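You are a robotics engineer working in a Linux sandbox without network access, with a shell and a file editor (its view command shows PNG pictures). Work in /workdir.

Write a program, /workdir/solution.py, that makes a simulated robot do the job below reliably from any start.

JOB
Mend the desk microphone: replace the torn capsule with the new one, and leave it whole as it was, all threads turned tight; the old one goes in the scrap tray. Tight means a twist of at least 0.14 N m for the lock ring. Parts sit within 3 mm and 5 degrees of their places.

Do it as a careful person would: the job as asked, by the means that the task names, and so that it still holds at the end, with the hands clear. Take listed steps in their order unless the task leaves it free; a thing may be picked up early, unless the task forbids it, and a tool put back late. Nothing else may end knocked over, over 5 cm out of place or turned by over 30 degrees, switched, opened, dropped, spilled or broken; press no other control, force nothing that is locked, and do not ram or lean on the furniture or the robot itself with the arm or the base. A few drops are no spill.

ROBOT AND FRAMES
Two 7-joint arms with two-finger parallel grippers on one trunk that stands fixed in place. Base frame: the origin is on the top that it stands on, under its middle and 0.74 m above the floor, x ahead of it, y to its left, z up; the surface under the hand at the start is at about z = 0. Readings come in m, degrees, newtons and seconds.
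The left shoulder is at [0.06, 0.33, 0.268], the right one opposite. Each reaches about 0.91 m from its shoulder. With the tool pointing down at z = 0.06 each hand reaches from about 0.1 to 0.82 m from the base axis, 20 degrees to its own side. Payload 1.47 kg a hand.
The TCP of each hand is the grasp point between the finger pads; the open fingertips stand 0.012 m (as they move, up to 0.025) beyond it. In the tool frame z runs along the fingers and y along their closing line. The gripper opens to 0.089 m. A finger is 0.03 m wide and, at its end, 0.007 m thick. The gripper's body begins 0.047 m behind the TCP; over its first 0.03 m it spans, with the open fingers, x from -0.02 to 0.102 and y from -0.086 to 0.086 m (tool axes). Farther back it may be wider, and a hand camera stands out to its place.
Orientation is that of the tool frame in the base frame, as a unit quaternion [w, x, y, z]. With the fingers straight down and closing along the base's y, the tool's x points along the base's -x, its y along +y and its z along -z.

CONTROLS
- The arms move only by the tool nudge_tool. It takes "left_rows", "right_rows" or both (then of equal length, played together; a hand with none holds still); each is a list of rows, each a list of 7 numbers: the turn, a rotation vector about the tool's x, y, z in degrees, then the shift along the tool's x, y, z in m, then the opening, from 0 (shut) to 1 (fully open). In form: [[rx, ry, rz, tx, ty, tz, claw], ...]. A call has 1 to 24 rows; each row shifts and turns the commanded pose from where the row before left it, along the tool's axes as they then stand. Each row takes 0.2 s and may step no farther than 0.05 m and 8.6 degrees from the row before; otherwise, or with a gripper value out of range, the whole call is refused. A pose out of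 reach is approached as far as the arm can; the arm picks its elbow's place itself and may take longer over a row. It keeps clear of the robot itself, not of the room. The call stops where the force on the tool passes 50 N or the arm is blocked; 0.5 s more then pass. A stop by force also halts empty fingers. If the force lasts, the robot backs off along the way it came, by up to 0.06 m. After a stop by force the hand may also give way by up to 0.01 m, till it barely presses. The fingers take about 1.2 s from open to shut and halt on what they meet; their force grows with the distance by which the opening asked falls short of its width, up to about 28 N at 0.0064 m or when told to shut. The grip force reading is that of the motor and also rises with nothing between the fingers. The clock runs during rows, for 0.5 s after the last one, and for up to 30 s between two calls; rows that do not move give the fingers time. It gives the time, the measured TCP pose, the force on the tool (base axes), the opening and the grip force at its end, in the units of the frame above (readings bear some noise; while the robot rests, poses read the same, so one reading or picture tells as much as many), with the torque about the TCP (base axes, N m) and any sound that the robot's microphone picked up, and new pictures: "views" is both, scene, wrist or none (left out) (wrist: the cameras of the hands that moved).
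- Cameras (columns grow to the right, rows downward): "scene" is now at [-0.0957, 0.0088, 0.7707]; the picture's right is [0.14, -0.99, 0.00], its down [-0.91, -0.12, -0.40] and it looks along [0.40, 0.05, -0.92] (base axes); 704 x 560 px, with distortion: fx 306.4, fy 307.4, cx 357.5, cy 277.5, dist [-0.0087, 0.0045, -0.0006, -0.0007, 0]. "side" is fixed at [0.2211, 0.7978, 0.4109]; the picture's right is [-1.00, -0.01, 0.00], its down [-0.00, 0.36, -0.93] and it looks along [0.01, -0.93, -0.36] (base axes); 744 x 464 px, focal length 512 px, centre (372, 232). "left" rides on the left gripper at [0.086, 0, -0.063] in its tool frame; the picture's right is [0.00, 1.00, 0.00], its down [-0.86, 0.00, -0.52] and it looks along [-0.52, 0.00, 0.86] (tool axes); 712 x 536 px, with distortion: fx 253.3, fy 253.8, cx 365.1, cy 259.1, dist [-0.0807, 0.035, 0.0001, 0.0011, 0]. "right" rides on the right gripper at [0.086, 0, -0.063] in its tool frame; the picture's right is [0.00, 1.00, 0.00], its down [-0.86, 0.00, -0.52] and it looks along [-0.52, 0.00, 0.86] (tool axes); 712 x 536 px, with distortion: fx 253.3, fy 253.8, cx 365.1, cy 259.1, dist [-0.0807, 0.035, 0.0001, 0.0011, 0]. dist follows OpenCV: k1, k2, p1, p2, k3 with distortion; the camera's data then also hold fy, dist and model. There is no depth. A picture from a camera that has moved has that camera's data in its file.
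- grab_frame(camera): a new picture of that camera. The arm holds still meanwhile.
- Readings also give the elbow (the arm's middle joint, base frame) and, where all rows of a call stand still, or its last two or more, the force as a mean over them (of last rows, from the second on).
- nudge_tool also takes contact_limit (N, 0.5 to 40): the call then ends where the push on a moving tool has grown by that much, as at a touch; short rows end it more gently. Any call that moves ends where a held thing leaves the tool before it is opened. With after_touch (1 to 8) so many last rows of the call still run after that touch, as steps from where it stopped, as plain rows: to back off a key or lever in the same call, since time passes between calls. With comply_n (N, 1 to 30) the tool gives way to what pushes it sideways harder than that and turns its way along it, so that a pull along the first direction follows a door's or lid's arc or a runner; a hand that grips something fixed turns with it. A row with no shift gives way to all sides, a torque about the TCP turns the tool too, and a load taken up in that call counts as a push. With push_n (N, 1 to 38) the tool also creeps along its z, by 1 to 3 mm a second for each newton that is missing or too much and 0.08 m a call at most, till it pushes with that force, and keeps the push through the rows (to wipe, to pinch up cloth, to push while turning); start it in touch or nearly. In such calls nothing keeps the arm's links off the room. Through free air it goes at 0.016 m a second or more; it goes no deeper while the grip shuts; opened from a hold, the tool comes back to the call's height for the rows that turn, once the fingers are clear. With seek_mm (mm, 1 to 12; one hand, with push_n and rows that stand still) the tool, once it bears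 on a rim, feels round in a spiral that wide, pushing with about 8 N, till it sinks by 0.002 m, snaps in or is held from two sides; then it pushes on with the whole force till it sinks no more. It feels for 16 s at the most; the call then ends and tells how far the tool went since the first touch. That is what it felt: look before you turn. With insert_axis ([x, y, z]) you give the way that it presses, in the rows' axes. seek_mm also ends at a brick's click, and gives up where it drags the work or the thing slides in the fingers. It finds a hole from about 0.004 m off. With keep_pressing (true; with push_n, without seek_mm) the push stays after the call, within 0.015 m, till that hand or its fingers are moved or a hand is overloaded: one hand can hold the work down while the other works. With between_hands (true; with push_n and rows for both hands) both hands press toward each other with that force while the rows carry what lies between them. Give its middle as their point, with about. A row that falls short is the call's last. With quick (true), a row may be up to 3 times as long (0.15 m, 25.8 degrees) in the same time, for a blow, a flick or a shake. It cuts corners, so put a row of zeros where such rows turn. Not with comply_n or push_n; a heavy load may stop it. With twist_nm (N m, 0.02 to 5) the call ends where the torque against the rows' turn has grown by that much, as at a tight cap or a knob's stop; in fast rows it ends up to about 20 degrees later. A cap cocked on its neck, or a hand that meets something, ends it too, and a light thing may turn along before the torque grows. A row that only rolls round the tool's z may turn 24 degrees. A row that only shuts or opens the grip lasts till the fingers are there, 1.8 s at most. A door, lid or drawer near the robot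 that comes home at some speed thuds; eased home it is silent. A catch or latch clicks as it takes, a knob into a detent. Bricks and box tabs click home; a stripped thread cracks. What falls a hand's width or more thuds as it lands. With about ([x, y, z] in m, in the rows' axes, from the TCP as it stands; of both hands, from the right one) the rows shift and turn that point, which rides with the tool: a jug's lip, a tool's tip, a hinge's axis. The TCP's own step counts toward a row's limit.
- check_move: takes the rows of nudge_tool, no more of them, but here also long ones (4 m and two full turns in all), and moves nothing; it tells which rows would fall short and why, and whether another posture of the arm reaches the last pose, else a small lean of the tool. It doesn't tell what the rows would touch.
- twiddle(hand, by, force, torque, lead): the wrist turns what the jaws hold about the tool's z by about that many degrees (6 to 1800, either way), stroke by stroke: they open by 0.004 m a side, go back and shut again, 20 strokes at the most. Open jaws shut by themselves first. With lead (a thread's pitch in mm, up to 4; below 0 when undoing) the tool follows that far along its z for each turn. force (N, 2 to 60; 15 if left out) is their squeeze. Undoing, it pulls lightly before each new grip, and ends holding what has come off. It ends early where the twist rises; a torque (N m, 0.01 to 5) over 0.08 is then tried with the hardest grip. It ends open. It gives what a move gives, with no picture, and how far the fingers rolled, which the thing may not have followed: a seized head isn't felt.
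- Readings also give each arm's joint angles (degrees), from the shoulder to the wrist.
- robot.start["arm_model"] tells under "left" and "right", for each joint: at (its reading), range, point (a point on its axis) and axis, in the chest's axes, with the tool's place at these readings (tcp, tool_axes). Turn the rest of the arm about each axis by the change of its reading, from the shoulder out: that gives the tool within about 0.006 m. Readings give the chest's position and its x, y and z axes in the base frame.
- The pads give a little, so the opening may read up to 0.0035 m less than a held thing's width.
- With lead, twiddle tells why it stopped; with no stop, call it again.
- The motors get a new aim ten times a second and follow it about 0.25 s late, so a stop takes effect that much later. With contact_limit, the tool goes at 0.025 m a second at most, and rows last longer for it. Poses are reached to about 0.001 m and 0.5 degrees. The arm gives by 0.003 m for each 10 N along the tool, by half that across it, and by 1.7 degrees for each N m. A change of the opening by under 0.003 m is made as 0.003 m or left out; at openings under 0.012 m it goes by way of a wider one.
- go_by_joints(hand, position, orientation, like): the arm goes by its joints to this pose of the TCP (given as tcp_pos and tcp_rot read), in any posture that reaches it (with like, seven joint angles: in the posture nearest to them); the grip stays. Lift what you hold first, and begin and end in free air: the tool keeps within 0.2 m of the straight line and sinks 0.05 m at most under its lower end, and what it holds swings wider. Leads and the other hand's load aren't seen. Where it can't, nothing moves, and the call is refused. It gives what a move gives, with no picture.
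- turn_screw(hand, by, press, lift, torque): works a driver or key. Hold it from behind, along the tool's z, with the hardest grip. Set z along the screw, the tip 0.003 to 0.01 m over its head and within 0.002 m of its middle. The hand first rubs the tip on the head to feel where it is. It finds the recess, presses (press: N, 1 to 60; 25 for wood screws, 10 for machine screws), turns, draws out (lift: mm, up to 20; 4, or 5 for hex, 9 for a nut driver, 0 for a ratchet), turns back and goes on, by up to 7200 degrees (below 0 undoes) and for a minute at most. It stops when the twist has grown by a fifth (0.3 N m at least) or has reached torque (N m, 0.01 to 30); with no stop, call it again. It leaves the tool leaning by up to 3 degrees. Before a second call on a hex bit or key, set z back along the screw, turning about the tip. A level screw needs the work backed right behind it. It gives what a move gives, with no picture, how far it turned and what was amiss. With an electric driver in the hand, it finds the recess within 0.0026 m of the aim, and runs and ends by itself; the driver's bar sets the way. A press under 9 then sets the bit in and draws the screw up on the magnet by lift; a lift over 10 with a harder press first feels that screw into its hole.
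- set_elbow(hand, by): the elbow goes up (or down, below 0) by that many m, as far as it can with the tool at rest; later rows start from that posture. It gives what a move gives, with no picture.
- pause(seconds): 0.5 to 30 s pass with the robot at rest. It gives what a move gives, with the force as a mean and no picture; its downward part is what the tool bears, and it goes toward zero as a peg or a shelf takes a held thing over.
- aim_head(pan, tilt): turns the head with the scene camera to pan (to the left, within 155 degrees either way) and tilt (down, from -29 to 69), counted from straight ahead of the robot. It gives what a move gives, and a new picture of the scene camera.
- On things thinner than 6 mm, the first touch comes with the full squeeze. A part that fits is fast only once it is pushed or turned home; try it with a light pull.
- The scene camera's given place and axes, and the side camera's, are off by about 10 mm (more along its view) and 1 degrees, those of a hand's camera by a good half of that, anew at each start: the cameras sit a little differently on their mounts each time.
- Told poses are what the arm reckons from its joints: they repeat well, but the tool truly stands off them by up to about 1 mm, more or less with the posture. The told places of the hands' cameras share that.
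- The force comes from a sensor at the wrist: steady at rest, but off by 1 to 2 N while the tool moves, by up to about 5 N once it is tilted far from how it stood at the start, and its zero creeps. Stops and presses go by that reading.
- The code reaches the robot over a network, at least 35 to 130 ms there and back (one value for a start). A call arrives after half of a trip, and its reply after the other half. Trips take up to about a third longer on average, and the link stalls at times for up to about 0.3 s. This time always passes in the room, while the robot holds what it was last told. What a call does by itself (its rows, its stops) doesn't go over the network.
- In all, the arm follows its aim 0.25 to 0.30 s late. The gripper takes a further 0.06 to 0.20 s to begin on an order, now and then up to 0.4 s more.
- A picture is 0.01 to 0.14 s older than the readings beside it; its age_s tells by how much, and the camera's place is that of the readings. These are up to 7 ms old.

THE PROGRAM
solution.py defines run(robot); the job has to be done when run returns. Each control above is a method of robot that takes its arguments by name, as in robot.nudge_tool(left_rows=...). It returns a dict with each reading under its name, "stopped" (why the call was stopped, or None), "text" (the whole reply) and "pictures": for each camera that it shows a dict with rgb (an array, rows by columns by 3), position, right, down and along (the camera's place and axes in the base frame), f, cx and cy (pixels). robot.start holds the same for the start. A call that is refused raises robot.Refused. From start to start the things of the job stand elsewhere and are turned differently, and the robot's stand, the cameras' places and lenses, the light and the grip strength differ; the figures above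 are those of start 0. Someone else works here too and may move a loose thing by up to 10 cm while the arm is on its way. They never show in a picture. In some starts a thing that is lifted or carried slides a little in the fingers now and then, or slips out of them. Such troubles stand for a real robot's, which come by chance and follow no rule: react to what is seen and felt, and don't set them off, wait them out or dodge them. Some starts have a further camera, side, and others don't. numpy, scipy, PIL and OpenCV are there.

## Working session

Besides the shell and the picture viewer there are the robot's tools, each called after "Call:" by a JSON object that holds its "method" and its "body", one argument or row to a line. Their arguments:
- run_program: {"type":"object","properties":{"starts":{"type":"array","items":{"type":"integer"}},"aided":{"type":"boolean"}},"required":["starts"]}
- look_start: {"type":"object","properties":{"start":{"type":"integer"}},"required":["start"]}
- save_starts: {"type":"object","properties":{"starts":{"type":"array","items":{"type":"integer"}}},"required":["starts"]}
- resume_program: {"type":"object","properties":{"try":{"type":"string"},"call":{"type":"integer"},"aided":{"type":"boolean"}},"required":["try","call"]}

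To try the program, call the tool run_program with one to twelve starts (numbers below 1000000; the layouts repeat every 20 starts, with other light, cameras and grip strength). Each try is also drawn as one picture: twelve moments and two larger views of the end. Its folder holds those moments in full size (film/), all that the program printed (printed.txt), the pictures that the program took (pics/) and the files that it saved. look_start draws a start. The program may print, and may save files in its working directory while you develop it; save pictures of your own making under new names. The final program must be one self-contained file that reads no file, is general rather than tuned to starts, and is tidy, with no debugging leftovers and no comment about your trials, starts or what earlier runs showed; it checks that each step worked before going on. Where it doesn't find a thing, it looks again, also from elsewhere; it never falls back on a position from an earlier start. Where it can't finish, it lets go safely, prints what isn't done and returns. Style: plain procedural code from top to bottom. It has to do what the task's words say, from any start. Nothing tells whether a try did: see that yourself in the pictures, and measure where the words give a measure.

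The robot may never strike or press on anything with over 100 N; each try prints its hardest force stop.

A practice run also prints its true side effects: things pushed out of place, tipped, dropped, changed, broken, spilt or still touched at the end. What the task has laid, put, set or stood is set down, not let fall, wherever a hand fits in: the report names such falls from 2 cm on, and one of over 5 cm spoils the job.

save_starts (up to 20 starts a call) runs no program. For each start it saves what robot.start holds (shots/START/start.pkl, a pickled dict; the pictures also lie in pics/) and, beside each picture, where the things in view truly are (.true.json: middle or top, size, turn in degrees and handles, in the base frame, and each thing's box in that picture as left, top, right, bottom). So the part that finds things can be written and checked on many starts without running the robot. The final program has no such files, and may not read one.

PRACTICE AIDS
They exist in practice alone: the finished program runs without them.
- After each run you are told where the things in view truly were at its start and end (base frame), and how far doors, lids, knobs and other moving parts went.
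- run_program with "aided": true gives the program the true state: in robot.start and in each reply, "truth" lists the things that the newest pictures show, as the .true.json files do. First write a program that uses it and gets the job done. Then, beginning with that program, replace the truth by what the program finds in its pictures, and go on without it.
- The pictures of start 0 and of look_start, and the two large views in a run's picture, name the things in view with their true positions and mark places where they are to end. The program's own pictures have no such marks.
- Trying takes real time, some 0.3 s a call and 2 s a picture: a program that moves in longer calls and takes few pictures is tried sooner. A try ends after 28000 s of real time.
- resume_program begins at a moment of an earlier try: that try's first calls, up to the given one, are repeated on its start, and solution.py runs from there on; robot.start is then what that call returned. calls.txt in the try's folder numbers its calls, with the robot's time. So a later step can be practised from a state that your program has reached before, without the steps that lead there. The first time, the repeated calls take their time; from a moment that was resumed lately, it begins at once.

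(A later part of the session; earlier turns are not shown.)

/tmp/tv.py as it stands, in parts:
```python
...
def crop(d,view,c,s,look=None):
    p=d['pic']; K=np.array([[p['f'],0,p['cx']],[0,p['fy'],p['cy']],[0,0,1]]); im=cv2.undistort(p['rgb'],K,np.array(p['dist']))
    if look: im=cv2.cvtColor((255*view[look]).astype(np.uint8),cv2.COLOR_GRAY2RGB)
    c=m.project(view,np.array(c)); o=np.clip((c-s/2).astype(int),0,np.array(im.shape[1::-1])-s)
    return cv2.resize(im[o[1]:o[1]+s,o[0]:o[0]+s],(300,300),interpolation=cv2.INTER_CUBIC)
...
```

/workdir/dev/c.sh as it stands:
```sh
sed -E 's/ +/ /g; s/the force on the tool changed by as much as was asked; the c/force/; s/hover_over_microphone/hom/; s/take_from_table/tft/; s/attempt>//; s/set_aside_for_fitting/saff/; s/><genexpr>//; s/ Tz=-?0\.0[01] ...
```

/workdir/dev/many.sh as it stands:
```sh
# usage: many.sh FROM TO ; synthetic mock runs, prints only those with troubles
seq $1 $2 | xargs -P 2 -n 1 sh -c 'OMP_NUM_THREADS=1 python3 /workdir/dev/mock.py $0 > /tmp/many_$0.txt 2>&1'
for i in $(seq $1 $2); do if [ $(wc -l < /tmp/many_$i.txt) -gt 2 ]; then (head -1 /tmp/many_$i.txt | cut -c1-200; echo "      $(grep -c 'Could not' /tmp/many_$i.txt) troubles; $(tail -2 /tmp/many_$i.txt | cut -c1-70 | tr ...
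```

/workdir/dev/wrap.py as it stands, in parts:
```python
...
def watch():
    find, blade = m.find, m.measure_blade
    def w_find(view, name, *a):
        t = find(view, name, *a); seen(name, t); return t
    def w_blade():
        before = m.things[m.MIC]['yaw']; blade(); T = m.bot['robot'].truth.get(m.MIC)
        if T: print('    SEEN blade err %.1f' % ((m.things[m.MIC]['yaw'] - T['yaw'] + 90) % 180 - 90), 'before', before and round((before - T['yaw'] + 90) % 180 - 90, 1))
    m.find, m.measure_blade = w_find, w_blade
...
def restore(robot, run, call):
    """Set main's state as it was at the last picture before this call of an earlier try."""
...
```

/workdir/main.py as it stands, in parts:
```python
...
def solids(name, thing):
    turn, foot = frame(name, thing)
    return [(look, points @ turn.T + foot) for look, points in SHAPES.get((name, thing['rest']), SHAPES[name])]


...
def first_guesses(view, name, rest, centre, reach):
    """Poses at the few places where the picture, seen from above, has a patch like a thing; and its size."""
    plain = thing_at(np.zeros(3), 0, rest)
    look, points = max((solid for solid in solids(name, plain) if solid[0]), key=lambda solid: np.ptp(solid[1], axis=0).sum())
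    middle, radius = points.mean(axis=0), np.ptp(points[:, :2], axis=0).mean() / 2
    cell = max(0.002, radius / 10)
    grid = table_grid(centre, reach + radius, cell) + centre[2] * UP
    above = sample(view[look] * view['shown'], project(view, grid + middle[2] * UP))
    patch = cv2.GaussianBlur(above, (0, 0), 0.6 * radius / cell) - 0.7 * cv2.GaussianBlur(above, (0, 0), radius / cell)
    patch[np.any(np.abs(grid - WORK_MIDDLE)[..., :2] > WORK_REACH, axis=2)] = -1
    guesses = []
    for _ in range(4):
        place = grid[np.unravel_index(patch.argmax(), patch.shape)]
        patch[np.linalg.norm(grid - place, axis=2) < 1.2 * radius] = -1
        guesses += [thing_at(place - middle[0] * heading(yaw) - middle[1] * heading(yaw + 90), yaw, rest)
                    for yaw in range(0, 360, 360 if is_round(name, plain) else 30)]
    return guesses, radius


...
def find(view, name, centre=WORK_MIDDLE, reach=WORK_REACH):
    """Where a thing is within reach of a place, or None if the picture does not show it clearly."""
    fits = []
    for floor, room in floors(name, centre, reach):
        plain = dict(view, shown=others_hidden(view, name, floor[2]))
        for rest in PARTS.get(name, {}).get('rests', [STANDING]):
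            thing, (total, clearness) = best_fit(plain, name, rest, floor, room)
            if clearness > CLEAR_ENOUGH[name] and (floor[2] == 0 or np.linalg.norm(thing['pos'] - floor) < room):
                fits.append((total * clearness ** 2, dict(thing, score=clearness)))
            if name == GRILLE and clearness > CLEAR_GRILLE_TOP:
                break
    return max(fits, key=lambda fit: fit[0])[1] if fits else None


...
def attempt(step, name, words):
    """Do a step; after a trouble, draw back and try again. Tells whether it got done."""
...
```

```bash
cd /workdir && grep -E '^(1(0[0-9]|1[0-9]|2[0-2])) ' runs/049_start205/log.txt | sh dev/c.sh 130; sed -n 110,120p runs/049_start205/calls.txt; ls runs/049_start205/meta_1[01]*; cat runs/050_start205/log.txt | head -20 | sh dev/c.sh 130; head -3 runs/050_start205/calls.txt
```

```text
100 [170] r set_aside>put_down>rise>move p=[ 0.2902 -0.0592 0.0817] y=-130 op=0.0806 
101 [171] r remove>take_off>reach_for>jaws p=[ 0.2903 -0.0591 0.0815] y=-130 Tz=-0.02 op=0.0637 
102 [173] r reach_for>hom>travel>swing p=[0.3016 0.0188 0.1952] y=-125 op=0.0637 
103 [174] r reach_for>hom>travel>swing p=[0.2919 0.0864 0.2148] y=-119 op=0.0637 
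105 [175] r remove>take_off>reach_for>move p=[0.2919 0.0857 0.1752] y=-119 op=0.0637 
106 [178] r remove>take_off>reach_for>move contact_limit=4 p=[0.2909 0.086 0.1298] y=-119 op=0.0637 
107 [180] r take_off>close_on_microphone>close_on>jaws p=[0.2911 0.0861 0.1299] y=-119 F=[2.1, 0.1, 0.4] op=0.0439 
108 [185] r remove>take_off>move contact_limit=10 p=[0.2903 0.0867 0.24 ] y=-119 op=0.0439 
109 [186] r set_aside>put_down>travel>swing p=[ 0.1892 -0.0376 0.25 ] y=-114 op=0.0439 
110 [188] r set_aside>put_down>travel>swing p=[0.1698 0.0006 0.1044] y=-108 op=0.0439 
111 [188] r saff>set_aside>put_down>move p=[0.1702 0.0002 0.0783] y=-109 op=0.0439 
112 [191] r saff>set_aside>put_down>move contact_limit=2 p=[ 0.1704 -0.0006 0.0436] y=-109 op=0.0439 STOP force 
113 [192] r saff>set_aside>put_down>jaws p=[ 0.1704 -0.0005 0.0436] y=-109 op=0.068 
114 [194] r set_aside>put_down>rise>move p=[ 0.1702 -0.0005 0.131 ] y=-109 op=0.068 
115 [195] r remove>take_off>reach_for>jaws p=[ 0.1703 -0.0003 0.1308] y=-109 op=0.0569 
116 [198] r reach_for>hom>travel>swing p=[0.2904 0.0864 0.215 ] y=-119 op=0.0569 
118 [200] r remove>take_off>reach_for>move p=[0.2912 0.0863 0.1748] y=-119 op=0.0569 
119 [202] r remove>take_off>reach_for>move contact_limit=4 p=[0.2911 0.0863 0.1282] y=-119 op=0.0569 
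120 [204] r take_off>close_on_microphone>close_on>jaws p=[0.2918 0.086 0.1283] y=-119 F=[2.0, -0.8, 0.2] Tz=-0.09 op=0.014 
121 [206] r take_off>close_on_microphone>close_on>jaws p=[0.2909 0.0866 0.1284] y=-119 op=0.0569 
122 [207] r take_off>close_on_microphone>rise>move p=[0.291 0.0864 0.2146] y=-119 op=0.0569 
110 187.5 s go_by_joints
111 188.4 s nudge_tool
112 190.8 s nudge_tool
113 192.2 s nudge_tool
114 193.5 s nudge_tool
115 195.2 s nudge_tool
116 197.6 s go_by_joints
117 197.7 s grab_frame
118 199.7 s nudge_tool
119 202.2 s nudge_tool
120 204.1 s nudge_tool
runs/049_start205/meta_105_right.pkl
runs/049_start205/meta_118_right.pkl
129 [212] r look_at>fly_over>travel>swing p=[ 0.1695 -0.0004 0.2147] y=-108 op=0.0767 
 SEEN mesh grille err -1.7 1.1 yaw 0.0 score 0.42 truth [0.171, 0.0, 0.033] tilt 0
131 [213] r under_the_grille>tft>jaws p=[ 0.1699 -0.0002 0.2147] y=-108 op=0.0637 
132 [214] r under_the_grille>tft>travel>swing p=[0.1692 0.0016 0.1312] y=-108 op=0.0637 
 SEEN mesh grille err -1.7 1.4 yaw 0.0 score 0.38 truth [0.171, 0.0, 0.033] tilt 0
134 [216] r under_the_grille>tft>move p=[0.1697 0.0009 0.1095] y=-108 op=0.0637 
135 [219] r under_the_grille>tft>move contact_limit=4 p=[0.1691 0.0014 0.045 ] y=-109 op=0.0637 
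136 [221] r under_the_grille>tft>close_on>jaws p=[0.1699 0.0013 0.0446] y=-109 op=0.0439 
137 [222] r under_the_grille>tft>move p=[0.1682 0.0009 0.0941] y=-109 op=0.0439 
138 [223] r under_the_grille>rise>move p=[0.1687 0.0017 0.1394] y=-109 op=0.0439 
139 [225] r set_aside>put_down>travel>swing p=[0.1406 0.0903 0.1043] y=-101 op=0.0439 
140 [226] r saff>set_aside>put_down>move p=[0.1412 0.0904 0.0799] y=-101 op=0.0439 
141 [228] r saff>set_aside>put_down>move contact_limit=2 p=[0.1409 0.0902 0.0449] y=-100 op=0.0439 STOP force 
142 [230] r saff>set_aside>put_down>jaws p=[0.1409 0.0902 0.0448] y=-100 op=0.068 
143 [231] r set_aside>put_down>rise>move p=[0.1412 0.0895 0.1307] y=-100 op=0.068 
144 [232] r fly_over>travel>swing p=[0.1694 0.0008 0.2156] y=-108 op=0.068 
1 0.9 s nudge_tool
2 4.3 s go_by_joints
3 5.5 s nudge_tool
```

```bash
cd /workdir && cat > solution.py <<'EOF'
import sys; sys.path.insert(0,'/workdir/dev'); import wrap, numpy as np, contextlib, traceback
m = wrap.m
wrap.watch()
def run(robot):
    with open('log.txt', 'w', buffering=1) as f, contextlib.redirect_stdout(f):
        P = wrap.restore(robot, '049_start205', 118)
        print(m.stack, {k: v['pos'] for k, v in m.things.items()})
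        m.bot['taken_at'][m.GRILLE] = -119
        try:
            for step in m.STEPS[5:]:
                print('STEP', step[2], m.attempt(*step))
            m.attempt(m.clear_hand, None, 'clear')
        except Exception:
            traceback.print_exc(file=sys.stdout)
    print('\n'.join([l.rstrip()[:150] for l in open('log.txt') if l.strip() and not l[0].isdigit() and not l.startswith(('    TRUTH', '    HELD', '    SEEN', 'PULL'))][-30:]))
EOF
```

```text
(no output)
```

Call:
{"method": "resume_program", "body": {
  "try": "049_start205",
  "call": 114,
  "aided": true
}}

```text
start 205: the program ran to its end; ended at 580 s after 216 calls; force stops 0; side effects: none; picture: runs/052_start205/film.png
truly, at the start (base frame, m): microphone body middle [0.293, 0.086, 0.053], turned -120.0 degrees; mesh grille middle [0.293, 0.086, 0.119], turned -120.0 degrees; new capsule middle [0.166, -0.251, 0.007], turned -134.0 degrees; lock ring middle [0.293, 0.086, 0.085], turned -120.0 degrees; scrap tray top [0.225, 0.33, 0.003], turned -90.0 degrees; microphone leaflet middle [0.509, 0.105, 0.133], turned -90.0 degrees; scrap tray middle [0.225, 0.33, 0.013], turned -90.0 degrees
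truly, at the end (base frame, m): microphone body middle [0.292, 0.083, 0.053], turned -121.0 degrees; mesh grille middle [0.292, 0.083, 0.119], turned -118.0 degrees; new capsule middle [0.292, 0.083, 0.117], turned 60.0 degrees; lock ring middle [0.292, 0.083, 0.085], turned -113.0 degrees; torn capsule middle [0.225, 0.33, 0.023], turned -104.0 degrees; scrap tray top [0.225, 0.332, 0.003], turned -90.0 degrees
['torn capsule', 'pop screen'] {'microphone leaflet': array([0.401 , 0.1073, 0.    ]), 'microphone body': array([0.2911, 0.0864, 0.    ]), 'scrap tray
Could not take off the pop screen yet: the pop screen is not on the microphone.
UNSEEN pop screen None truth None
UNSEEN pop screen None truth None
UNSEEN pop screen None truth None
UNSEEN pop screen None truth None
UNSEEN pop screen None truth None
UNSEEN pop screen None truth None
UNSEEN pop screen None truth None
UNSEEN pop screen None truth None
UNSEEN pop screen None truth None
UNSEEN pop screen None truth None
UNSEEN pop screen None truth None
UNSEEN pop screen None truth None
UNSEEN pop screen None truth None
UNSEEN pop screen None truth None
UNSEEN pop screen None truth None
STEP take off the pop screen True
STEP pull off the torn capsule True
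STEP put the torn capsule in the scrap tray True
STEP fit the new capsule True
STEP put the pop screen back True
STEP put the grille back True
STEP screw the lock ring tight True
```

```bash
cd /workdir
python3 - <<'EOF'
s = open('main.py').read()
a = "fits.append((total * clearness ** 2, dict(thing, score=clearness)))"
assert a in s
s = s.replace(a, "fits.append((total * clearness ** 2, thing))")
a = """    look, points = max((solid for solid in solids(name, plain) if solid[0]), key=lambda solid: np.ptp(solid[1], axis=0).sum())
"""
assert a in s
s = s.replace(a, """    telling = [(look, points) for look, points in solids(name, plain) if look]
    look, points = max(telling, key=lambda solid: np.ptp(solid[1], axis=0).sum())
""")
open('main.py', 'w').write(s)
EOF
awk 'length > 120 {print FILENAME": "FNR": "length}' main.py; python3 -m pyflakes main.py 2>&1 | head; python3 -m pycodestyle --max-line-length=120 main.py 2>&1 | head; grep -n "print\|open(\|import" main.py
python3 - <<'EOF'
import ast, re
s = open('/workdir/main.py').read(); t = ast.parse(s)
names = [n.name for n in t.body if isinstance(n, (ast.FunctionDef, ast.ClassDef))]
for n in t.body:
    if isinstance(n, ast.Assign):
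        names += [x.id for tg in n.targets for x in ast.walk(tg) if isinstance(x, ast.Name)]
print('unused:', [n for n in names if len(re.findall(r'\b' + n + r'\b', s)) < 2])
EOF
sed -n 1,60p dev/mock.py
```

```text
python3.13: No module named pyflakes
python3.13: No module named pycodestyle
2:from contextlib import suppress
4:import cv2
5:import numpy as np
6:from scipy.optimize import least_squares
7:from scipy.spatial.transform import Rotation
1474:            print('Could not %s yet: %s.' % (words, trouble))
1504:    print('Not done: %s.' % '; '.join(words for _, _, words in to_do) if to_do else 'The microphone is mended.')
unused: []
"""Kinematic mock of the robot, to test the planning logic offline."""
import sys, pickle, io, contextlib, numpy as np
sys.path.insert(0, '/workdir'); sys.path.insert(0, '/workdir/dev')
import main as m, layouts, wrap
from scipy.spatial.transform import Rotation as Rot
def synth(T, i):
    r = np.random.default_rng(i); N = np.linalg.norm; cols = np.array([[.06, .33], [.06, -.33]])
    while True:
        mic = r.uniform([.04, -.19], [.38, .19]); new = r.uniform([.05, -.38], [.42, .25]); lf = r.uniform([.44, -.23], [.62, .26]); ly = r.uniform(-108, -72)
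        ty = -90; tray = np.array([r.choice([.225, .275]), r.choice(np.arange(.13, .44, .05))])
        if r.random() < .3: tray = r.uniform([.14, -.3], [.35, .3]); ty = r.uniform(-180, 180)
        off = lambda p: -(np.r_[p - lf, 0] @ m.heading(ly + 90)) - .077
        if N(mic) > .165 and N(new) > .11 and N(mic - new) > .115 and N(mic - tray) > .15 and N(new - tray) > .1 and N(tray) > .16 and N(cols - new, axis=1).min() > .15 and N(cols - mic, axis=1).min() > .16 and N(cols - tray, axis=1).min() > .18 and off(mic) > .13 and off(new) > .07 and off(tray) > .09: break
    for n, p, y in ((m.MIC, mic, r.uniform(-180, 180)), (m.NEW, new, r.uniform(-180, 180)), (m.TRAY, tray, ty), (m.LEAFLET, lf, ly)):
        T[n] = dict(T[n], centre=[*p.round(3), T[n]['centre'][2]], yaw=round(y))
    print('mic', mic.round(2), T[m.MIC]['yaw'], 'new', new.round(2), T[m.NEW]['yaw'], 'tray', tray.round(2), 'leaf', lf.round(2), end=' ')
class Mock:
    class Refused(Exception): pass
    def __init__(s, i):
        s.start = pickle.load(open(f'/workdir/shots/{i % 20}/start.pkl', 'rb')); s.T = layouts.truth(i % 20)
        if m.TRAY not in s.T: s.T[m.TRAY] = dict(name=m.TRAY, centre=[.225, .23, .013], yaw=-90, tilt=0, size=[.12, .09, .025], foot_top_z=[0, .025])
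        if i >= 1000: synth(s.T, i)
        s.q = {h: np.array(s.start[h + '_joint angles']) for h in m.SIDE}; s.op = {h: .089 for h in m.SIDE}
        s.mic = m.at_height(s.T[m.MIC]['centre'], 0); s.clock = 0; s.held = None; s.angle = 1080; s.fast = False; s.tz = 0; s.fz = 0; s.heard = ''
        Z = lambda a: Rot.from_euler('z', a, degrees=True).as_matrix()
        s.obj = {n: [s.mic + [0, 0, m.PARTS[n]['seat']], Z(s.T[m.MIC]['yaw'])] for n in (m.RING, m.GRILLE, m.SCREEN, m.TORN)}
        R = Z(s.T[m.NEW]['yaw']) @ Rot.from_euler('x', 90, degrees=True).as_matrix()
        s.obj[m.NEW] = [np.array(s.T[m.NEW]['centre']) - .019 * R[:, 2], R]
    def pose(s, h): return m.chain(h, s.q[h])[2:]
    def reply(s, stopped=None, pics=False):
        r = dict(stopped=stopped, text=s.heard, clock=s.clock); s.heard = ''
        for h in m.SIDE:
            p, R = s.pose(h); x, y, z, w = Rot.from_matrix(R).as_quat()
            r.update({h + '_tcp_pos': p, h + '_tcp_rot': [w, x, y, z], h + '_contact_force': [0, 0, s.fz], h + '_wrist_torque': [0, 0, s.tz], h + '_opening': s.op[h], h + '_joint angles': s.q[h]})
        if pics:
            r['pictures'] = {'x': {}}; T = [s.T[n] for n in (m.MIC, m.TRAY, m.LEAFLET)]
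            for n, (f, R) in s.obj.items():
                T.append(dict(name=n, centre=f + R[:, 2] * m.PARTS[n]['height'] / 2, yaw=m.bearing(R[:, 0]), tilt=np.degrees(np.arccos(np.clip(R[2, 2], -1, 1))), foot_top_z=[f[2], 0]))
            r['truth'] = T
        return r
    def carry(s, h):
        if s.held:
            n, f, R0 = s.held; p, R = s.pose(h); s.obj[n] = [p + R @ f, R @ R0]
    def go_by_joints(s, hand, position, orientation, like):
        s.clock += 2; s.q[hand] = np.array(like); s.carry(hand); return s.reply()
    def pause(s, seconds): return s.reply()
    def grab_frame(s, camera): return s.reply(pics=True)
    def aim_head(s, pan, tilt): return s.reply(pics=True)
    def nudge_tool(s, left_rows=None, right_rows=None, contact_limit=None, twist_nm=None, push_n=None, **k):
        h = 'left' if left_rows else 'right'; s.clock += .6
        for row in left_rows or right_rows:
            if np.linalg.norm(row[3:6]) > .05 or np.linalg.norm(row[:3]) > (24 if not any(row[:2]) else 8.6): raise s.Refused('long row')
            s.clock += max(.2, np.linalg.norm(row[3:6]) / .025 if contact_limit else 0)
            p, R = s.pose(h)
            if row[6] == 0 and not s.held and s.op[h] > 0:
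                s.clock += 1; s.op[h] = 0
                c = [(np.linalg.norm(f + R0[:, 2] * m.PARTS[n]['height'] / 2 - p - .012 * R[:, 2]), n) for n, (f, R0) in s.obj.items()]
                c = [(-m.PARTS[n]['width'], n) for d, n in c if d < .03]
                if c:
                    n = min(c)[1]; f, R0 = s.obj[n]; s.held = (n, R.T @ (f - p), R.T @ R0)
```

```bash
cd /workdir && python3 - <<'EOF'
import dis, builtins, types, main
def walk(c):
    yield c
    for k in c.co_consts:
        if isinstance(k, types.CodeType): yield from walk(k)
code = compile(open('main.py').read(), 'main.py', 'exec')
print('undefined:', {i.argval for c in walk(code) for i in dis.get_instructions(c) if i.opname in ('LOAD_GLOBAL', 'LOAD_NAME') and not hasattr(main, i.argval) and not hasattr(builtins, i.argval)})
EOF
time sh dev/many.sh 0 19; cat /tmp/many_{0..19}.txt | grep -c mended
```

```text
undefined: set()
20
real	1m12.972s
user	2m20.688s
sys	0m1.532s
```

```bash
cd /workdir && time sh dev/many.sh 1000 1079; cat /tmp/many_10[0-7]?.txt | grep -c mended
```

```text
80
real	4m38.602s
user	9m2.257s
sys	0m5.820s
```

```bash
cd /workdir && cp main.py dev/main_v10.py && cp main.py solution.py && ls runs | sed 's/.*start//' | sort -n | uniq | tail -22 | tr '\n' ' '
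```

```text
215 216 217 219 220 226 228 239 248 268 288 308 320 321 322 323 324 325 326 337 345 357 
```

Call:
{"method": "run_program", "body": {
  "starts": [407,408,409,410,411,412,413,414,415,416,417,418]
}}

```text
start 407: the program ran to its end; ended at 491 s after 285 calls; force stops 0; side effects: none; picture: runs/053_start407/film.png
truly, at the start (base frame, m): microphone body middle [0.269, 0.095, 0.053], turned -75.0 degrees; mesh grille middle [0.269, 0.095, 0.119], turned -75.0 degrees; new capsule middle [0.134, -0.192, 0.007], turned -175.0 degrees; lock ring middle [0.269, 0.095, 0.085], turned -75.0 degrees; scrap tray top [0.275, 0.38, 0.003], turned -90.0 degrees; microphone leaflet middle [0.484, 0.141, 0.133], turned -90.0 degrees; scrap tray middle [0.275, 0.38, 0.013], turned -90.0 degrees; silica gel box middle [0.345, 0.72, 0.03], turned -99.0 degrees
truly, at the end (base frame, m): microphone body middle [0.269, 0.092, 0.053], turned -78.0 degrees; mesh grille middle [0.269, 0.093, 0.119], turned -82.0 degrees; new capsule middle [0.269, 0.092, 0.117], turned -75.0 degrees; lock ring middle [0.269, 0.092, 0.085], turned -40.0 degrees; torn capsule middle [0.274, 0.38, 0.023], turned -107.0 degrees; scrap tray top [0.275, 0.382, 0.003], turned -90.0 degrees
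The microphone is mended.

start 408: the program ran to its end; ended at 612 s after 383 calls; force stops 0; side effects: none; picture: runs/053_start408/film.png
truly, at the start (base frame, m): microphone body middle [0.074, 0.164, 0.053], turned -137.0 degrees; mesh grille middle [0.074, 0.164, 0.119], turned -137.0 degrees; new capsule middle [0.136, -0.003, 0.007], turned -58.0 degrees; lock ring middle [0.074, 0.164, 0.085], turned -137.0 degrees; scrap tray top [0.225, 0.43, 0.003], turned -90.0 degrees; microphone leaflet middle [0.471, 0.047, 0.133], turned -99.0 degrees; scrap tray middle [0.225, 0.43, 0.013], turned -90.0 degrees; silica gel box middle [0.295, 0.77, 0.03], turned -99.0 degrees
truly, at the end (base frame, m): microphone body middle [0.072, 0.162, 0.053], turned -134.0 degrees; pop screen middle [0.072, 0.162, 0.117], turned -137.0 degrees; mesh grille middle [0.073, 0.163, 0.119], turned -135.0 degrees; new capsule middle [0.072, 0.162, 0.117], turned 50.0 degrees; lock ring middle [0.072, 0.162, 0.085], turned -125.0 degrees; torn capsule middle [0.225, 0.428, 0.023], turned 31.0 degrees; scrap tray top [0.225, 0.43, 0.003], turned -90.0 degrees
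The microphone is mended.

start 409: the program ran to its end; ended at 493 s after 277 calls; force stops 0; side effects: none; picture: runs/053_start409/film.png
truly, at the start (base frame, m): microphone body middle [0.214, -0.026, 0.053], turned -153.0 degrees; mesh grille middle [0.214, -0.026, 0.119], turned -153.0 degrees; new capsule middle [0.263, -0.236, 0.007], turned 148.0 degrees; lock ring middle [0.214, -0.026, 0.085], turned -153.0 degrees; scrap tray top [0.275, 0.18, 0.003], turned -90.0 degrees; scrap tray middle [0.275, 0.18, 0.013], turned -90.0 degrees; microphone leaflet middle [0.552, -0.218, 0.133], turned -87.0 degrees
truly, at the end (base frame, m): microphone body middle [0.214, -0.029, 0.053], turned -155.0 degrees; mesh grille middle [0.215, -0.029, 0.119], turned -152.0 degrees; new capsule middle [0.214, -0.029, 0.117], turned -155.0 degrees; lock ring middle [0.214, -0.029, 0.085], turned -116.0 degrees; torn capsule middle [0.278, 0.178, 0.023], turned -113.0 degrees; scrap tray top [0.276, 0.181, 0.003], turned -90.0 degrees
The microphone is mended.

start 410: the program ran to its end; ended at 524 s after 294 calls; force stops 0; side effects: none; picture: runs/053_start410/film.png
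truly, at the start (base frame, m): microphone body middle [0.135, -0.147, 0.053], turned -137.0 degrees; mesh grille middle [0.135, -0.147, 0.119], turned -137.0 degrees; new capsule middle [0.288, -0.053, 0.007], turned -36.0 degrees; lock ring middle [0.135, -0.147, 0.085], turned -137.0 degrees; scrap tray top [0.225, 0.23, 0.003], turned -90.0 degrees; microphone leaflet middle [0.46, 0.013, 0.133], turned -81.0 degrees; lint free wipes box middle [0.295, -0.63, 0.03], turned -81.0 degrees; scrap tray middle [0.225, 0.23, 0.013], turned -90.0 degrees
truly, at the end (base frame, m): microphone body middle [0.136, -0.147, 0.053], turned -137.0 degrees; mesh grille middle [0.136, -0.147, 0.119], turned -137.0 degrees; new capsule middle [0.136, -0.147, 0.117], turned 44.0 degrees; lock ring middle [0.136, -0.147, 0.085], turned -124.0 degrees; torn capsule middle [0.222, 0.23, 0.023], turned -62.0 degrees; scrap tray top [0.225, 0.23, 0.003], turned -90.0 degrees
Could not stand the new capsule up yet: the fingers did not close on the new capsule.
The microphone is mended.

start 411: the program ran to its end; ended at 499 s after 277 calls; force stops 0; side effects: none; picture: runs/053_start411/film.png
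truly, at the start (base frame, m): microphone body middle [0.361, -0.015, 0.053], turned -106.0 degrees; mesh grille middle [0.361, -0.015, 0.119], turned -106.0 degrees; new capsule middle [0.162, -0.083, 0.007], turned 33.0 degrees; lock ring middle [0.361, -0.015, 0.085], turned -106.0 degrees; scrap tray top [0.162, 0.051, 0.003], turned 18.0 degrees; microphone leaflet middle [0.591, 0.048, 0.133], turned -94.0 degrees; scrap tray middle [0.162, 0.051, 0.013], turned 18.0 degrees
truly, at the end (base frame, m): microphone body middle [0.359, -0.016, 0.053], turned -104.0 degrees; mesh grille middle [0.359, -0.015, 0.119], turned -78.0 degrees; new capsule middle [0.359, -0.016, 0.117], turned 75.0 degrees; lock ring middle [0.359, -0.016, 0.085], turned -84.0 degrees; torn capsule middle [0.163, 0.052, 0.023], turned -105.0 degrees; scrap tray top [0.162, 0.052, 0.003], turned 18.0 degrees
The microphone is mended.

start 412: the program ran to its end; ended at 737 s after 480 calls; force stops 0; side effects: none; picture: runs/053_start412/film.png
truly, at the start (base frame, m): microphone body middle [0.052, 0.168, 0.053], turned -72.0 degrees; mesh grille middle [0.052, 0.168, 0.119], turned -72.0 degrees; new capsule middle [0.274, 0.077, 0.007], turned -116.0 degrees; lock ring middle [0.052, 0.168, 0.085], turned -72.0 degrees; scrap tray top [0.283, 0.194, 0.003], turned 67.0 degrees; microphone leaflet middle [0.501, 0.093, 0.133], turned -94.0 degrees; scrap tray middle [0.283, 0.194, 0.013], turned 67.0 degrees
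truly, at the end (base frame, m): microphone body middle [0.051, 0.167, 0.053], turned -71.0 degrees; mesh grille middle [0.051, 0.167, 0.119], turned -75.0 degrees; new capsule middle [0.051, 0.167, 0.117], turned -71.0 degrees; lock ring middle [0.051, 0.167, 0.085], turned -65.0 degrees; torn capsule middle [0.283, 0.192, 0.023], turned 67.0 degrees; scrap tray top [0.284, 0.195, 0.003], turned 67.0 degrees
Could not stand the new capsule up yet: the microphone is not to be seen.
The microphone is mended.

start 413: the program ran to its end; ended at 513 s after 295 calls; force stops 0; side effects: none; picture: runs/053_start413/film.png
truly, at the start (base frame, m): microphone body middle [0.165, -0.071, 0.053], turned -100.0 degrees; mesh grille middle [0.165, -0.071, 0.119], turned -100.0 degrees; new capsule middle [0.289, -0.315, 0.007], turned -130.0 degrees; lock ring middle [0.165, -0.071, 0.085], turned -100.0 degrees; scrap tray top [0.275, 0.18, 0.003], turned -90.0 degrees; microphone leaflet middle [0.537, -0.161, 0.133], turned -78.0 degrees; scrap tray middle [0.275, 0.18, 0.013], turned -90.0 degrees
truly, at the end (base frame, m): microphone body middle [0.163, -0.073, 0.053], turned -103.0 degrees; mesh grille middle [0.163, -0.073, 0.119], turned -99.0 degrees; new capsule middle [0.163, -0.073, 0.117], turned -103.0 degrees; lock ring middle [0.163, -0.073, 0.085], turned -61.0 degrees; torn capsule middle [0.275, 0.18, 0.023], turned -113.0 degrees; scrap tray top [0.275, 0.181, 0.003], turned -90.0 degrees
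Could not stand the new capsule up yet: the new capsule is not where it was.
The microphone is mended.

start 414: the program ran to its end; ended at 483 s after 277 calls; force stops 0; side effects: none; picture: runs/053_start414/film.png
truly, at the start (base frame, m): microphone body middle [0.142, 0.117, 0.053], turned -60.0 degrees; mesh grille middle [0.142, 0.117, 0.119], turned -60.0 degrees; new capsule middle [0.381, -0.06, 0.007], turned 1.0 degrees; lock ring middle [0.142, 0.117, 0.085], turned -60.0 degrees; scrap tray top [0.225, 0.38, 0.003], turned -90.0 degrees; microphone leaflet middle [0.448, 0.246, 0.133], turned -108.0 degrees; silica gel box middle [0.295, 0.72, 0.03], turned -99.0 degrees; scrap tray middle [0.225, 0.38, 0.013], turned -90.0 degrees
truly, at the end (base frame, m): microphone body middle [0.142, 0.117, 0.053], turned -60.0 degrees; mesh grille middle [0.143, 0.117, 0.119], turned -61.0 degrees; new capsule middle [0.142, 0.117, 0.117], turned 119.0 degrees; lock ring middle [0.142, 0.117, 0.085], turned -21.0 degrees; torn capsule middle [0.223, 0.379, 0.023], turned -73.0 degrees; scrap tray top [0.226, 0.382, 0.003], turned -90.0 degrees
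The microphone is mended.

start 415: the program ran to its end; ended at 2483 s after 884 calls; force stops 0; side effects: none; picture: runs/053_start415/film.png
truly, at the start (base frame, m): microphone body middle [0.241, -0.019, 0.053], turned -143.0 degrees; mesh grille middle [0.241, -0.019, 0.119], turned -143.0 degrees; new capsule middle [0.12, -0.21, 0.007], turned -144.0 degrees; lock ring middle [0.241, -0.019, 0.085], turned -143.0 degrees; scrap tray top [0.225, 0.23, 0.003], turned -90.0 degrees; microphone leaflet middle [0.506, 0.084, 0.133], turned -90.0 degrees; scrap tray middle [0.225, 0.23, 0.013], turned -90.0 degrees
truly, at the end (base frame, m): microphone body middle [0.241, -0.021, 0.053], turned -142.0 degrees; mesh grille middle [0.241, -0.02, 0.119], turned -138.0 degrees; new capsule middle [0.241, -0.021, 0.117], turned 39.0 degrees; lock ring middle [0.241, -0.02, 0.096], turned 154.0 degrees; torn capsule middle [0.227, 0.228, 0.023], turned -107.0 degrees; scrap tray top [0.225, 0.231, 0.003], turned -90.0 degrees
Could not put the pop screen back yet: the pop screen is not where it was.
Could not screw the lock ring tight yet: the lock ring slipped out of the fingers.
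Could not screw the lock ring tight yet: the lock ring does not get tight.
Could not screw the lock ring tight yet: the lock ring does not get tight.
Could not screw the lock ring tight yet: the lock ring does not get tight.
Could not screw the lock ring tight yet: the lock ring does not get tight.
Could not screw the lock ring tight yet: the lock ring does not get tight.
Could not screw the lock ring tight yet: the lock ring does not get tight.
Not done: screw the lock ring tight.

start 416: the program ran to its end; ended at 449 s after 277 calls; force stops 0; side effects: none; picture: runs/053_start416/film.png
truly, at the start (base frame, m): microphone body middle [0.211, -0.118, 0.053], turned -13.0 degrees; mesh grille middle [0.211, -0.118, 0.119], turned -13.0 degrees; new capsule middle [0.253, -0.245, 0.007], turned -19.0 degrees; lock ring middle [0.211, -0.118, 0.085], turned -13.0 degrees; scrap tray top [0.225, 0.23, 0.003], turned -90.0 degrees; microphone leaflet middle [0.469, 0.056, 0.133], turned -83.0 degrees; scrap tray middle [0.225, 0.23, 0.013], turned -90.0 degrees
truly, at the end (base frame, m): microphone body middle [0.211, -0.118, 0.053], turned -13.0 degrees; mesh grille middle [0.211, -0.117, 0.119], turned -13.0 degrees; new capsule middle [0.211, -0.118, 0.117], turned -14.0 degrees; lock ring middle [0.211, -0.118, 0.085], turned 25.0 degrees; torn capsule middle [0.226, 0.23, 0.023], turned 73.0 degrees; scrap tray top [0.226, 0.231, 0.003], turned -90.0 degrees
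The microphone is mended.

start 417: the program ran to its end; ended at 462 s after 260 calls; force stops 0; side effects: none; picture: runs/053_start417/film.png
truly, at the start (base frame, m): microphone body middle [0.316, -0.034, 0.053], turned -40.0 degrees; mesh grille middle [0.316, -0.034, 0.119], turned -40.0 degrees; new capsule middle [0.17, 0.085, 0.007], turned 118.0 degrees; lock ring middle [0.316, -0.034, 0.085], turned -40.0 degrees; scrap tray top [0.275, 0.23, 0.003], turned -90.0 degrees; microphone leaflet middle [0.61, 0.028, 0.133], turned -90.0 degrees; scrap tray middle [0.275, 0.23, 0.013], turned -90.0 degrees
truly, at the end (base frame, m): microphone body middle [0.316, -0.035, 0.053], turned -40.0 degrees; mesh grille middle [0.316, -0.034, 0.119], turned -39.0 degrees; new capsule middle [0.316, -0.035, 0.117], turned 140.0 degrees; lock ring middle [0.316, -0.035, 0.085], turned 0.0 degrees; torn capsule middle [0.278, 0.227, 0.023], turned 69.0 degrees; scrap tray top [0.275, 0.231, 0.003], turned -90.0 degrees
The microphone is mended.

start 418: the program ran to its end; ended at 500 s after 271 calls; force stops 0; side effects: none; picture: runs/053_start418/film.png
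truly, at the start (base frame, m): microphone body middle [0.264, 0.057, 0.053], turned -118.0 degrees; mesh grille middle [0.264, 0.057, 0.119], turned -118.0 degrees; new capsule middle [0.294, -0.155, 0.007], turned -155.0 degrees; lock ring middle [0.264, 0.057, 0.085], turned -118.0 degrees; scrap tray top [0.225, 0.33, 0.003], turned -90.0 degrees; microphone leaflet middle [0.496, 0.124, 0.133], turned -92.0 degrees; scrap tray middle [0.225, 0.33, 0.013], turned -90.0 degrees
truly, at the end (base frame, m): microphone body middle [0.26, 0.055, 0.053], turned -114.0 degrees; mesh grille middle [0.26, 0.055, 0.119], turned -117.0 degrees; new capsule middle [0.26, 0.055, 0.117], turned -115.0 degrees; lock ring middle [0.26, 0.055, 0.085], turned -80.0 degrees; torn capsule middle [0.224, 0.33, 0.023], turned -104.0 degrees; scrap tray top [0.225, 0.331, 0.003], turned -90.0 degrees
The microphone is mended.
```

```bash
cd /workdir; ls runs/053_start415 runs/053_start415/film; ls runs/053_start415/pics | tr '\n' ' '; sed -n 215,275p runs/053_start415/calls.txt | tr '\n' ';'
```

```text
runs/053_start415:
calls.txt
film
film.png
pics
printed.txt
solution.py

runs/053_start415/film:
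00_0s.png
01_43s.png
02_111s.png
03_183s.png
04_356s.png
05_577s.png
06_830s.png
07_1023s.png
08_1422s.png
09_1764s.png
10_2307s.png
11_2483s.png
000_left.json 000_left.png 000_right.json 000_right.png 000_scene.json 000_scene.png 000_side.json 000_side.png 006_scene.json 006_scene.png 007_scene.json 007_scene.png 011_right.json 011_right.png 013_right.json 013_right.png 015_right.json 015_right.png 018_right.json 018_right.png 020_right.json 020_right.png 022_right.json 022_right.png 025_right.json 025_right.png 028_right.json 028_right.png 048_right.json 048_right.png 052_right.json 052_right.png 068_right.json 068_right.png 072_right.json 072_right.png 132_right.json 132_right.png 147_right.json 147_right.png 163_right.json 163_right.png 165_right.json 165_right.png 169_right.json 169_right.png 171_right.json 171_right.png 179_right.json 179_right.png 188_right.json 188_right.png 189_right.json 189_right.png 193_right.json 193_right.png 201_right.json 201_right.png 203_right.json 203_right.png 221_right.json 221_right.png 226_right.json 226_right.png 234_right.json 234_right.png 246_right.json 246_right.png 258_right.json 258_right.png 271_right.json 271_right.png 285_right.json 285_right.png 287_right.json 287_right.png 292_right.json 292_right.png 299_right.json 299_right.png 300_right.json 300_right.png 426_right.json 426_right.png 525_right.json 525_right.png 610_right.json 610_right.png 727_right.json 727_right.png 845_right.json 845_right.png 215 340.6 s nudge_tool;216 343.5 s nudge_tool;217 345.4 s nudge_tool;218 346.4 s nudge_tool;219 348.3 s go_by_joints;220 350.0 s go_by_joints;221 350.1 s grab_frame;222 351.2 s nudge_tool;223 356.1 s nudge_tool;224 359.7 s nudge_tool;225 360.9 s nudge_tool;226 361.8 s nudge_tool;227 363.6 s nudge_tool;228 365.9 s nudge_tool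;229 366.7 s nudge_tool;230 369.0 s nudge_tool;231 370.4 s go_by_joints;232 371.9 s go_by_joints;233 371.9 s grab_frame;234 372.8 s nudge_tool;235 374.1 s nudge_tool;236 375.6 s nudge_tool;237 377.5 s nudge_tool;238 378.9 s nudge_tool;239 382.0 s nudge_tool;240 384.1 s nudge_tool;241 385.0 s nudge_tool;242 386.6 s go_by_joints;243 388.1 s nudge_tool;244 389.1 s nudge_tool;245 390.0 s go_by_joints;246 390.0 s grab_frame;247 391.4 s go_by_joints;248 391.5 s grab_frame;249 393.3 s nudge_tool;250 395.5 s go_by_joints;251 397.6 s go_by_joints;252 397.6 s grab_frame;253 398.5 s nudge_tool;254 399.8 s nudge_tool;255 401.9 s nudge_tool;256 402.8 s nudge_tool;257 405.1 s go_by_joints;258 407.2 s go_by_joints;259 407.3 s grab_frame;260 407.5 s grab_frame;261 408.4 s nudge_tool;262 414.0 s nudge_tool;263 420.2 s nudge_tool;264 421.6 s nudge_tool;265 422.8 s nudge_tool;266 423.6 s nudge_tool;267 425.8 s nudge_tool;268 426.6 s nudge_tool;269 428.5 s nudge_tool;270 434.2 s nudge_tool;271 435.0 s nudge_tool;272 436.4 s nudge_tool;273 453.8 s nudge_tool;274 470.9 s nudge_tool;275 472.3 s nudge_tool;
```

View /workdir/runs/053_start415/film.png

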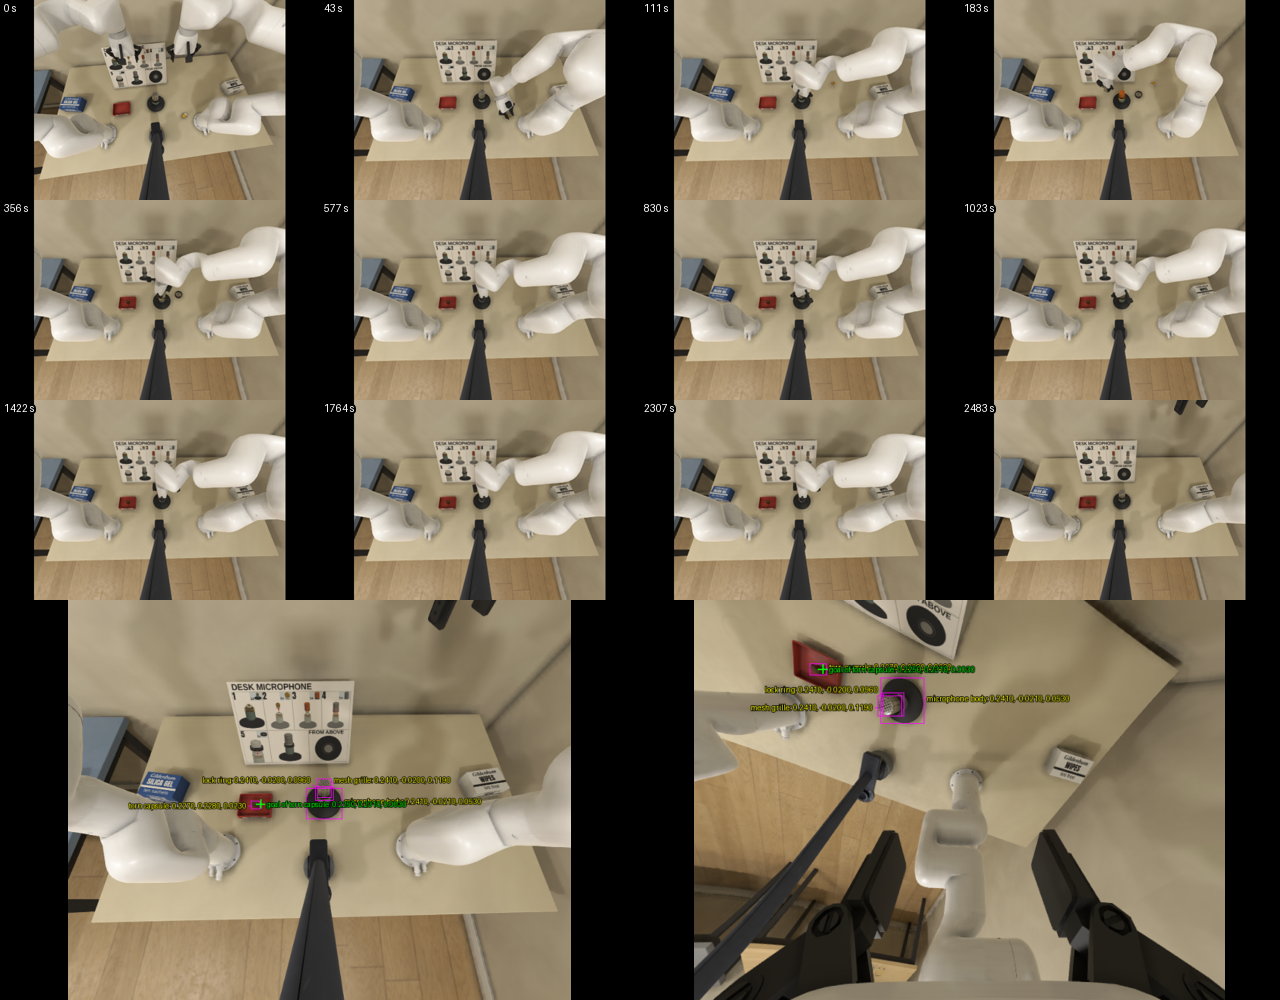

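```bash
cd /workdir && python3 - <<'EOF'
from PIL import Image, ImageDraw
names = ['271', '285', '287', '292', '299', '300', '426', '525', '845']
W, H = 440, 330
out = Image.new('RGB', (3 * W, 3 * H))
for i, n in enumerate(names):
    im = Image.open(f'runs/053_start415/pics/{n}_right.png').convert('RGB').crop((255, 140, 475, 305) if n in ('426', '525', '845') else (205, 140, 525, 380)).resize((W, H), Image.LANCZOS)
    ImageDraw.Draw(im).text((4, 4), n, fill=(255, 0, 0))
    out.paste(im, (i % 3 * W, i // 3 * H))
out.save('/tmp/m415.png')
EOF
grep -n grab runs/053_start415/calls.txt | tail -16 | tr '\n' ';'; cat runs/053_start415/printed.txt
```

```text
187:187 291.9 s grab_frame;192:192 297.4 s grab_frame;199:199 305.7 s grab_frame;210:210 331.8 s grab_frame;221:221 350.1 s grab_frame;233:233 371.9 s grab_frame;246:246 390.0 s grab_frame;248:248 391.5 s grab_frame;252:252 397.6 s grab_frame;259:259 407.3 s grab_frame;260:260 407.5 s grab_frame;375:375 821.6 s grab_frame;469:469 1076.2 s grab_frame;551:551 1226.8 s grab_frame;663:663 1659.5 s grab_frame;776:776 2097.3 s grab_frame;Could not put the pop screen back yet: the pop screen is not where it was.
Could not screw the lock ring tight yet: the lock ring slipped out of the fingers.
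Could not screw the lock ring tight yet: the lock ring does not get tight.
Could not screw the lock ring tight yet: the lock ring does not get tight.
Could not screw the lock ring tight yet: the lock ring does not get tight.
Could not screw the lock ring tight yet: the lock ring does not get tight.
Could not screw the lock ring tight yet: the lock ring does not get tight.
Could not screw the lock ring tight yet: the lock ring does not get tight.
Not done: screw the lock ring tight.
```

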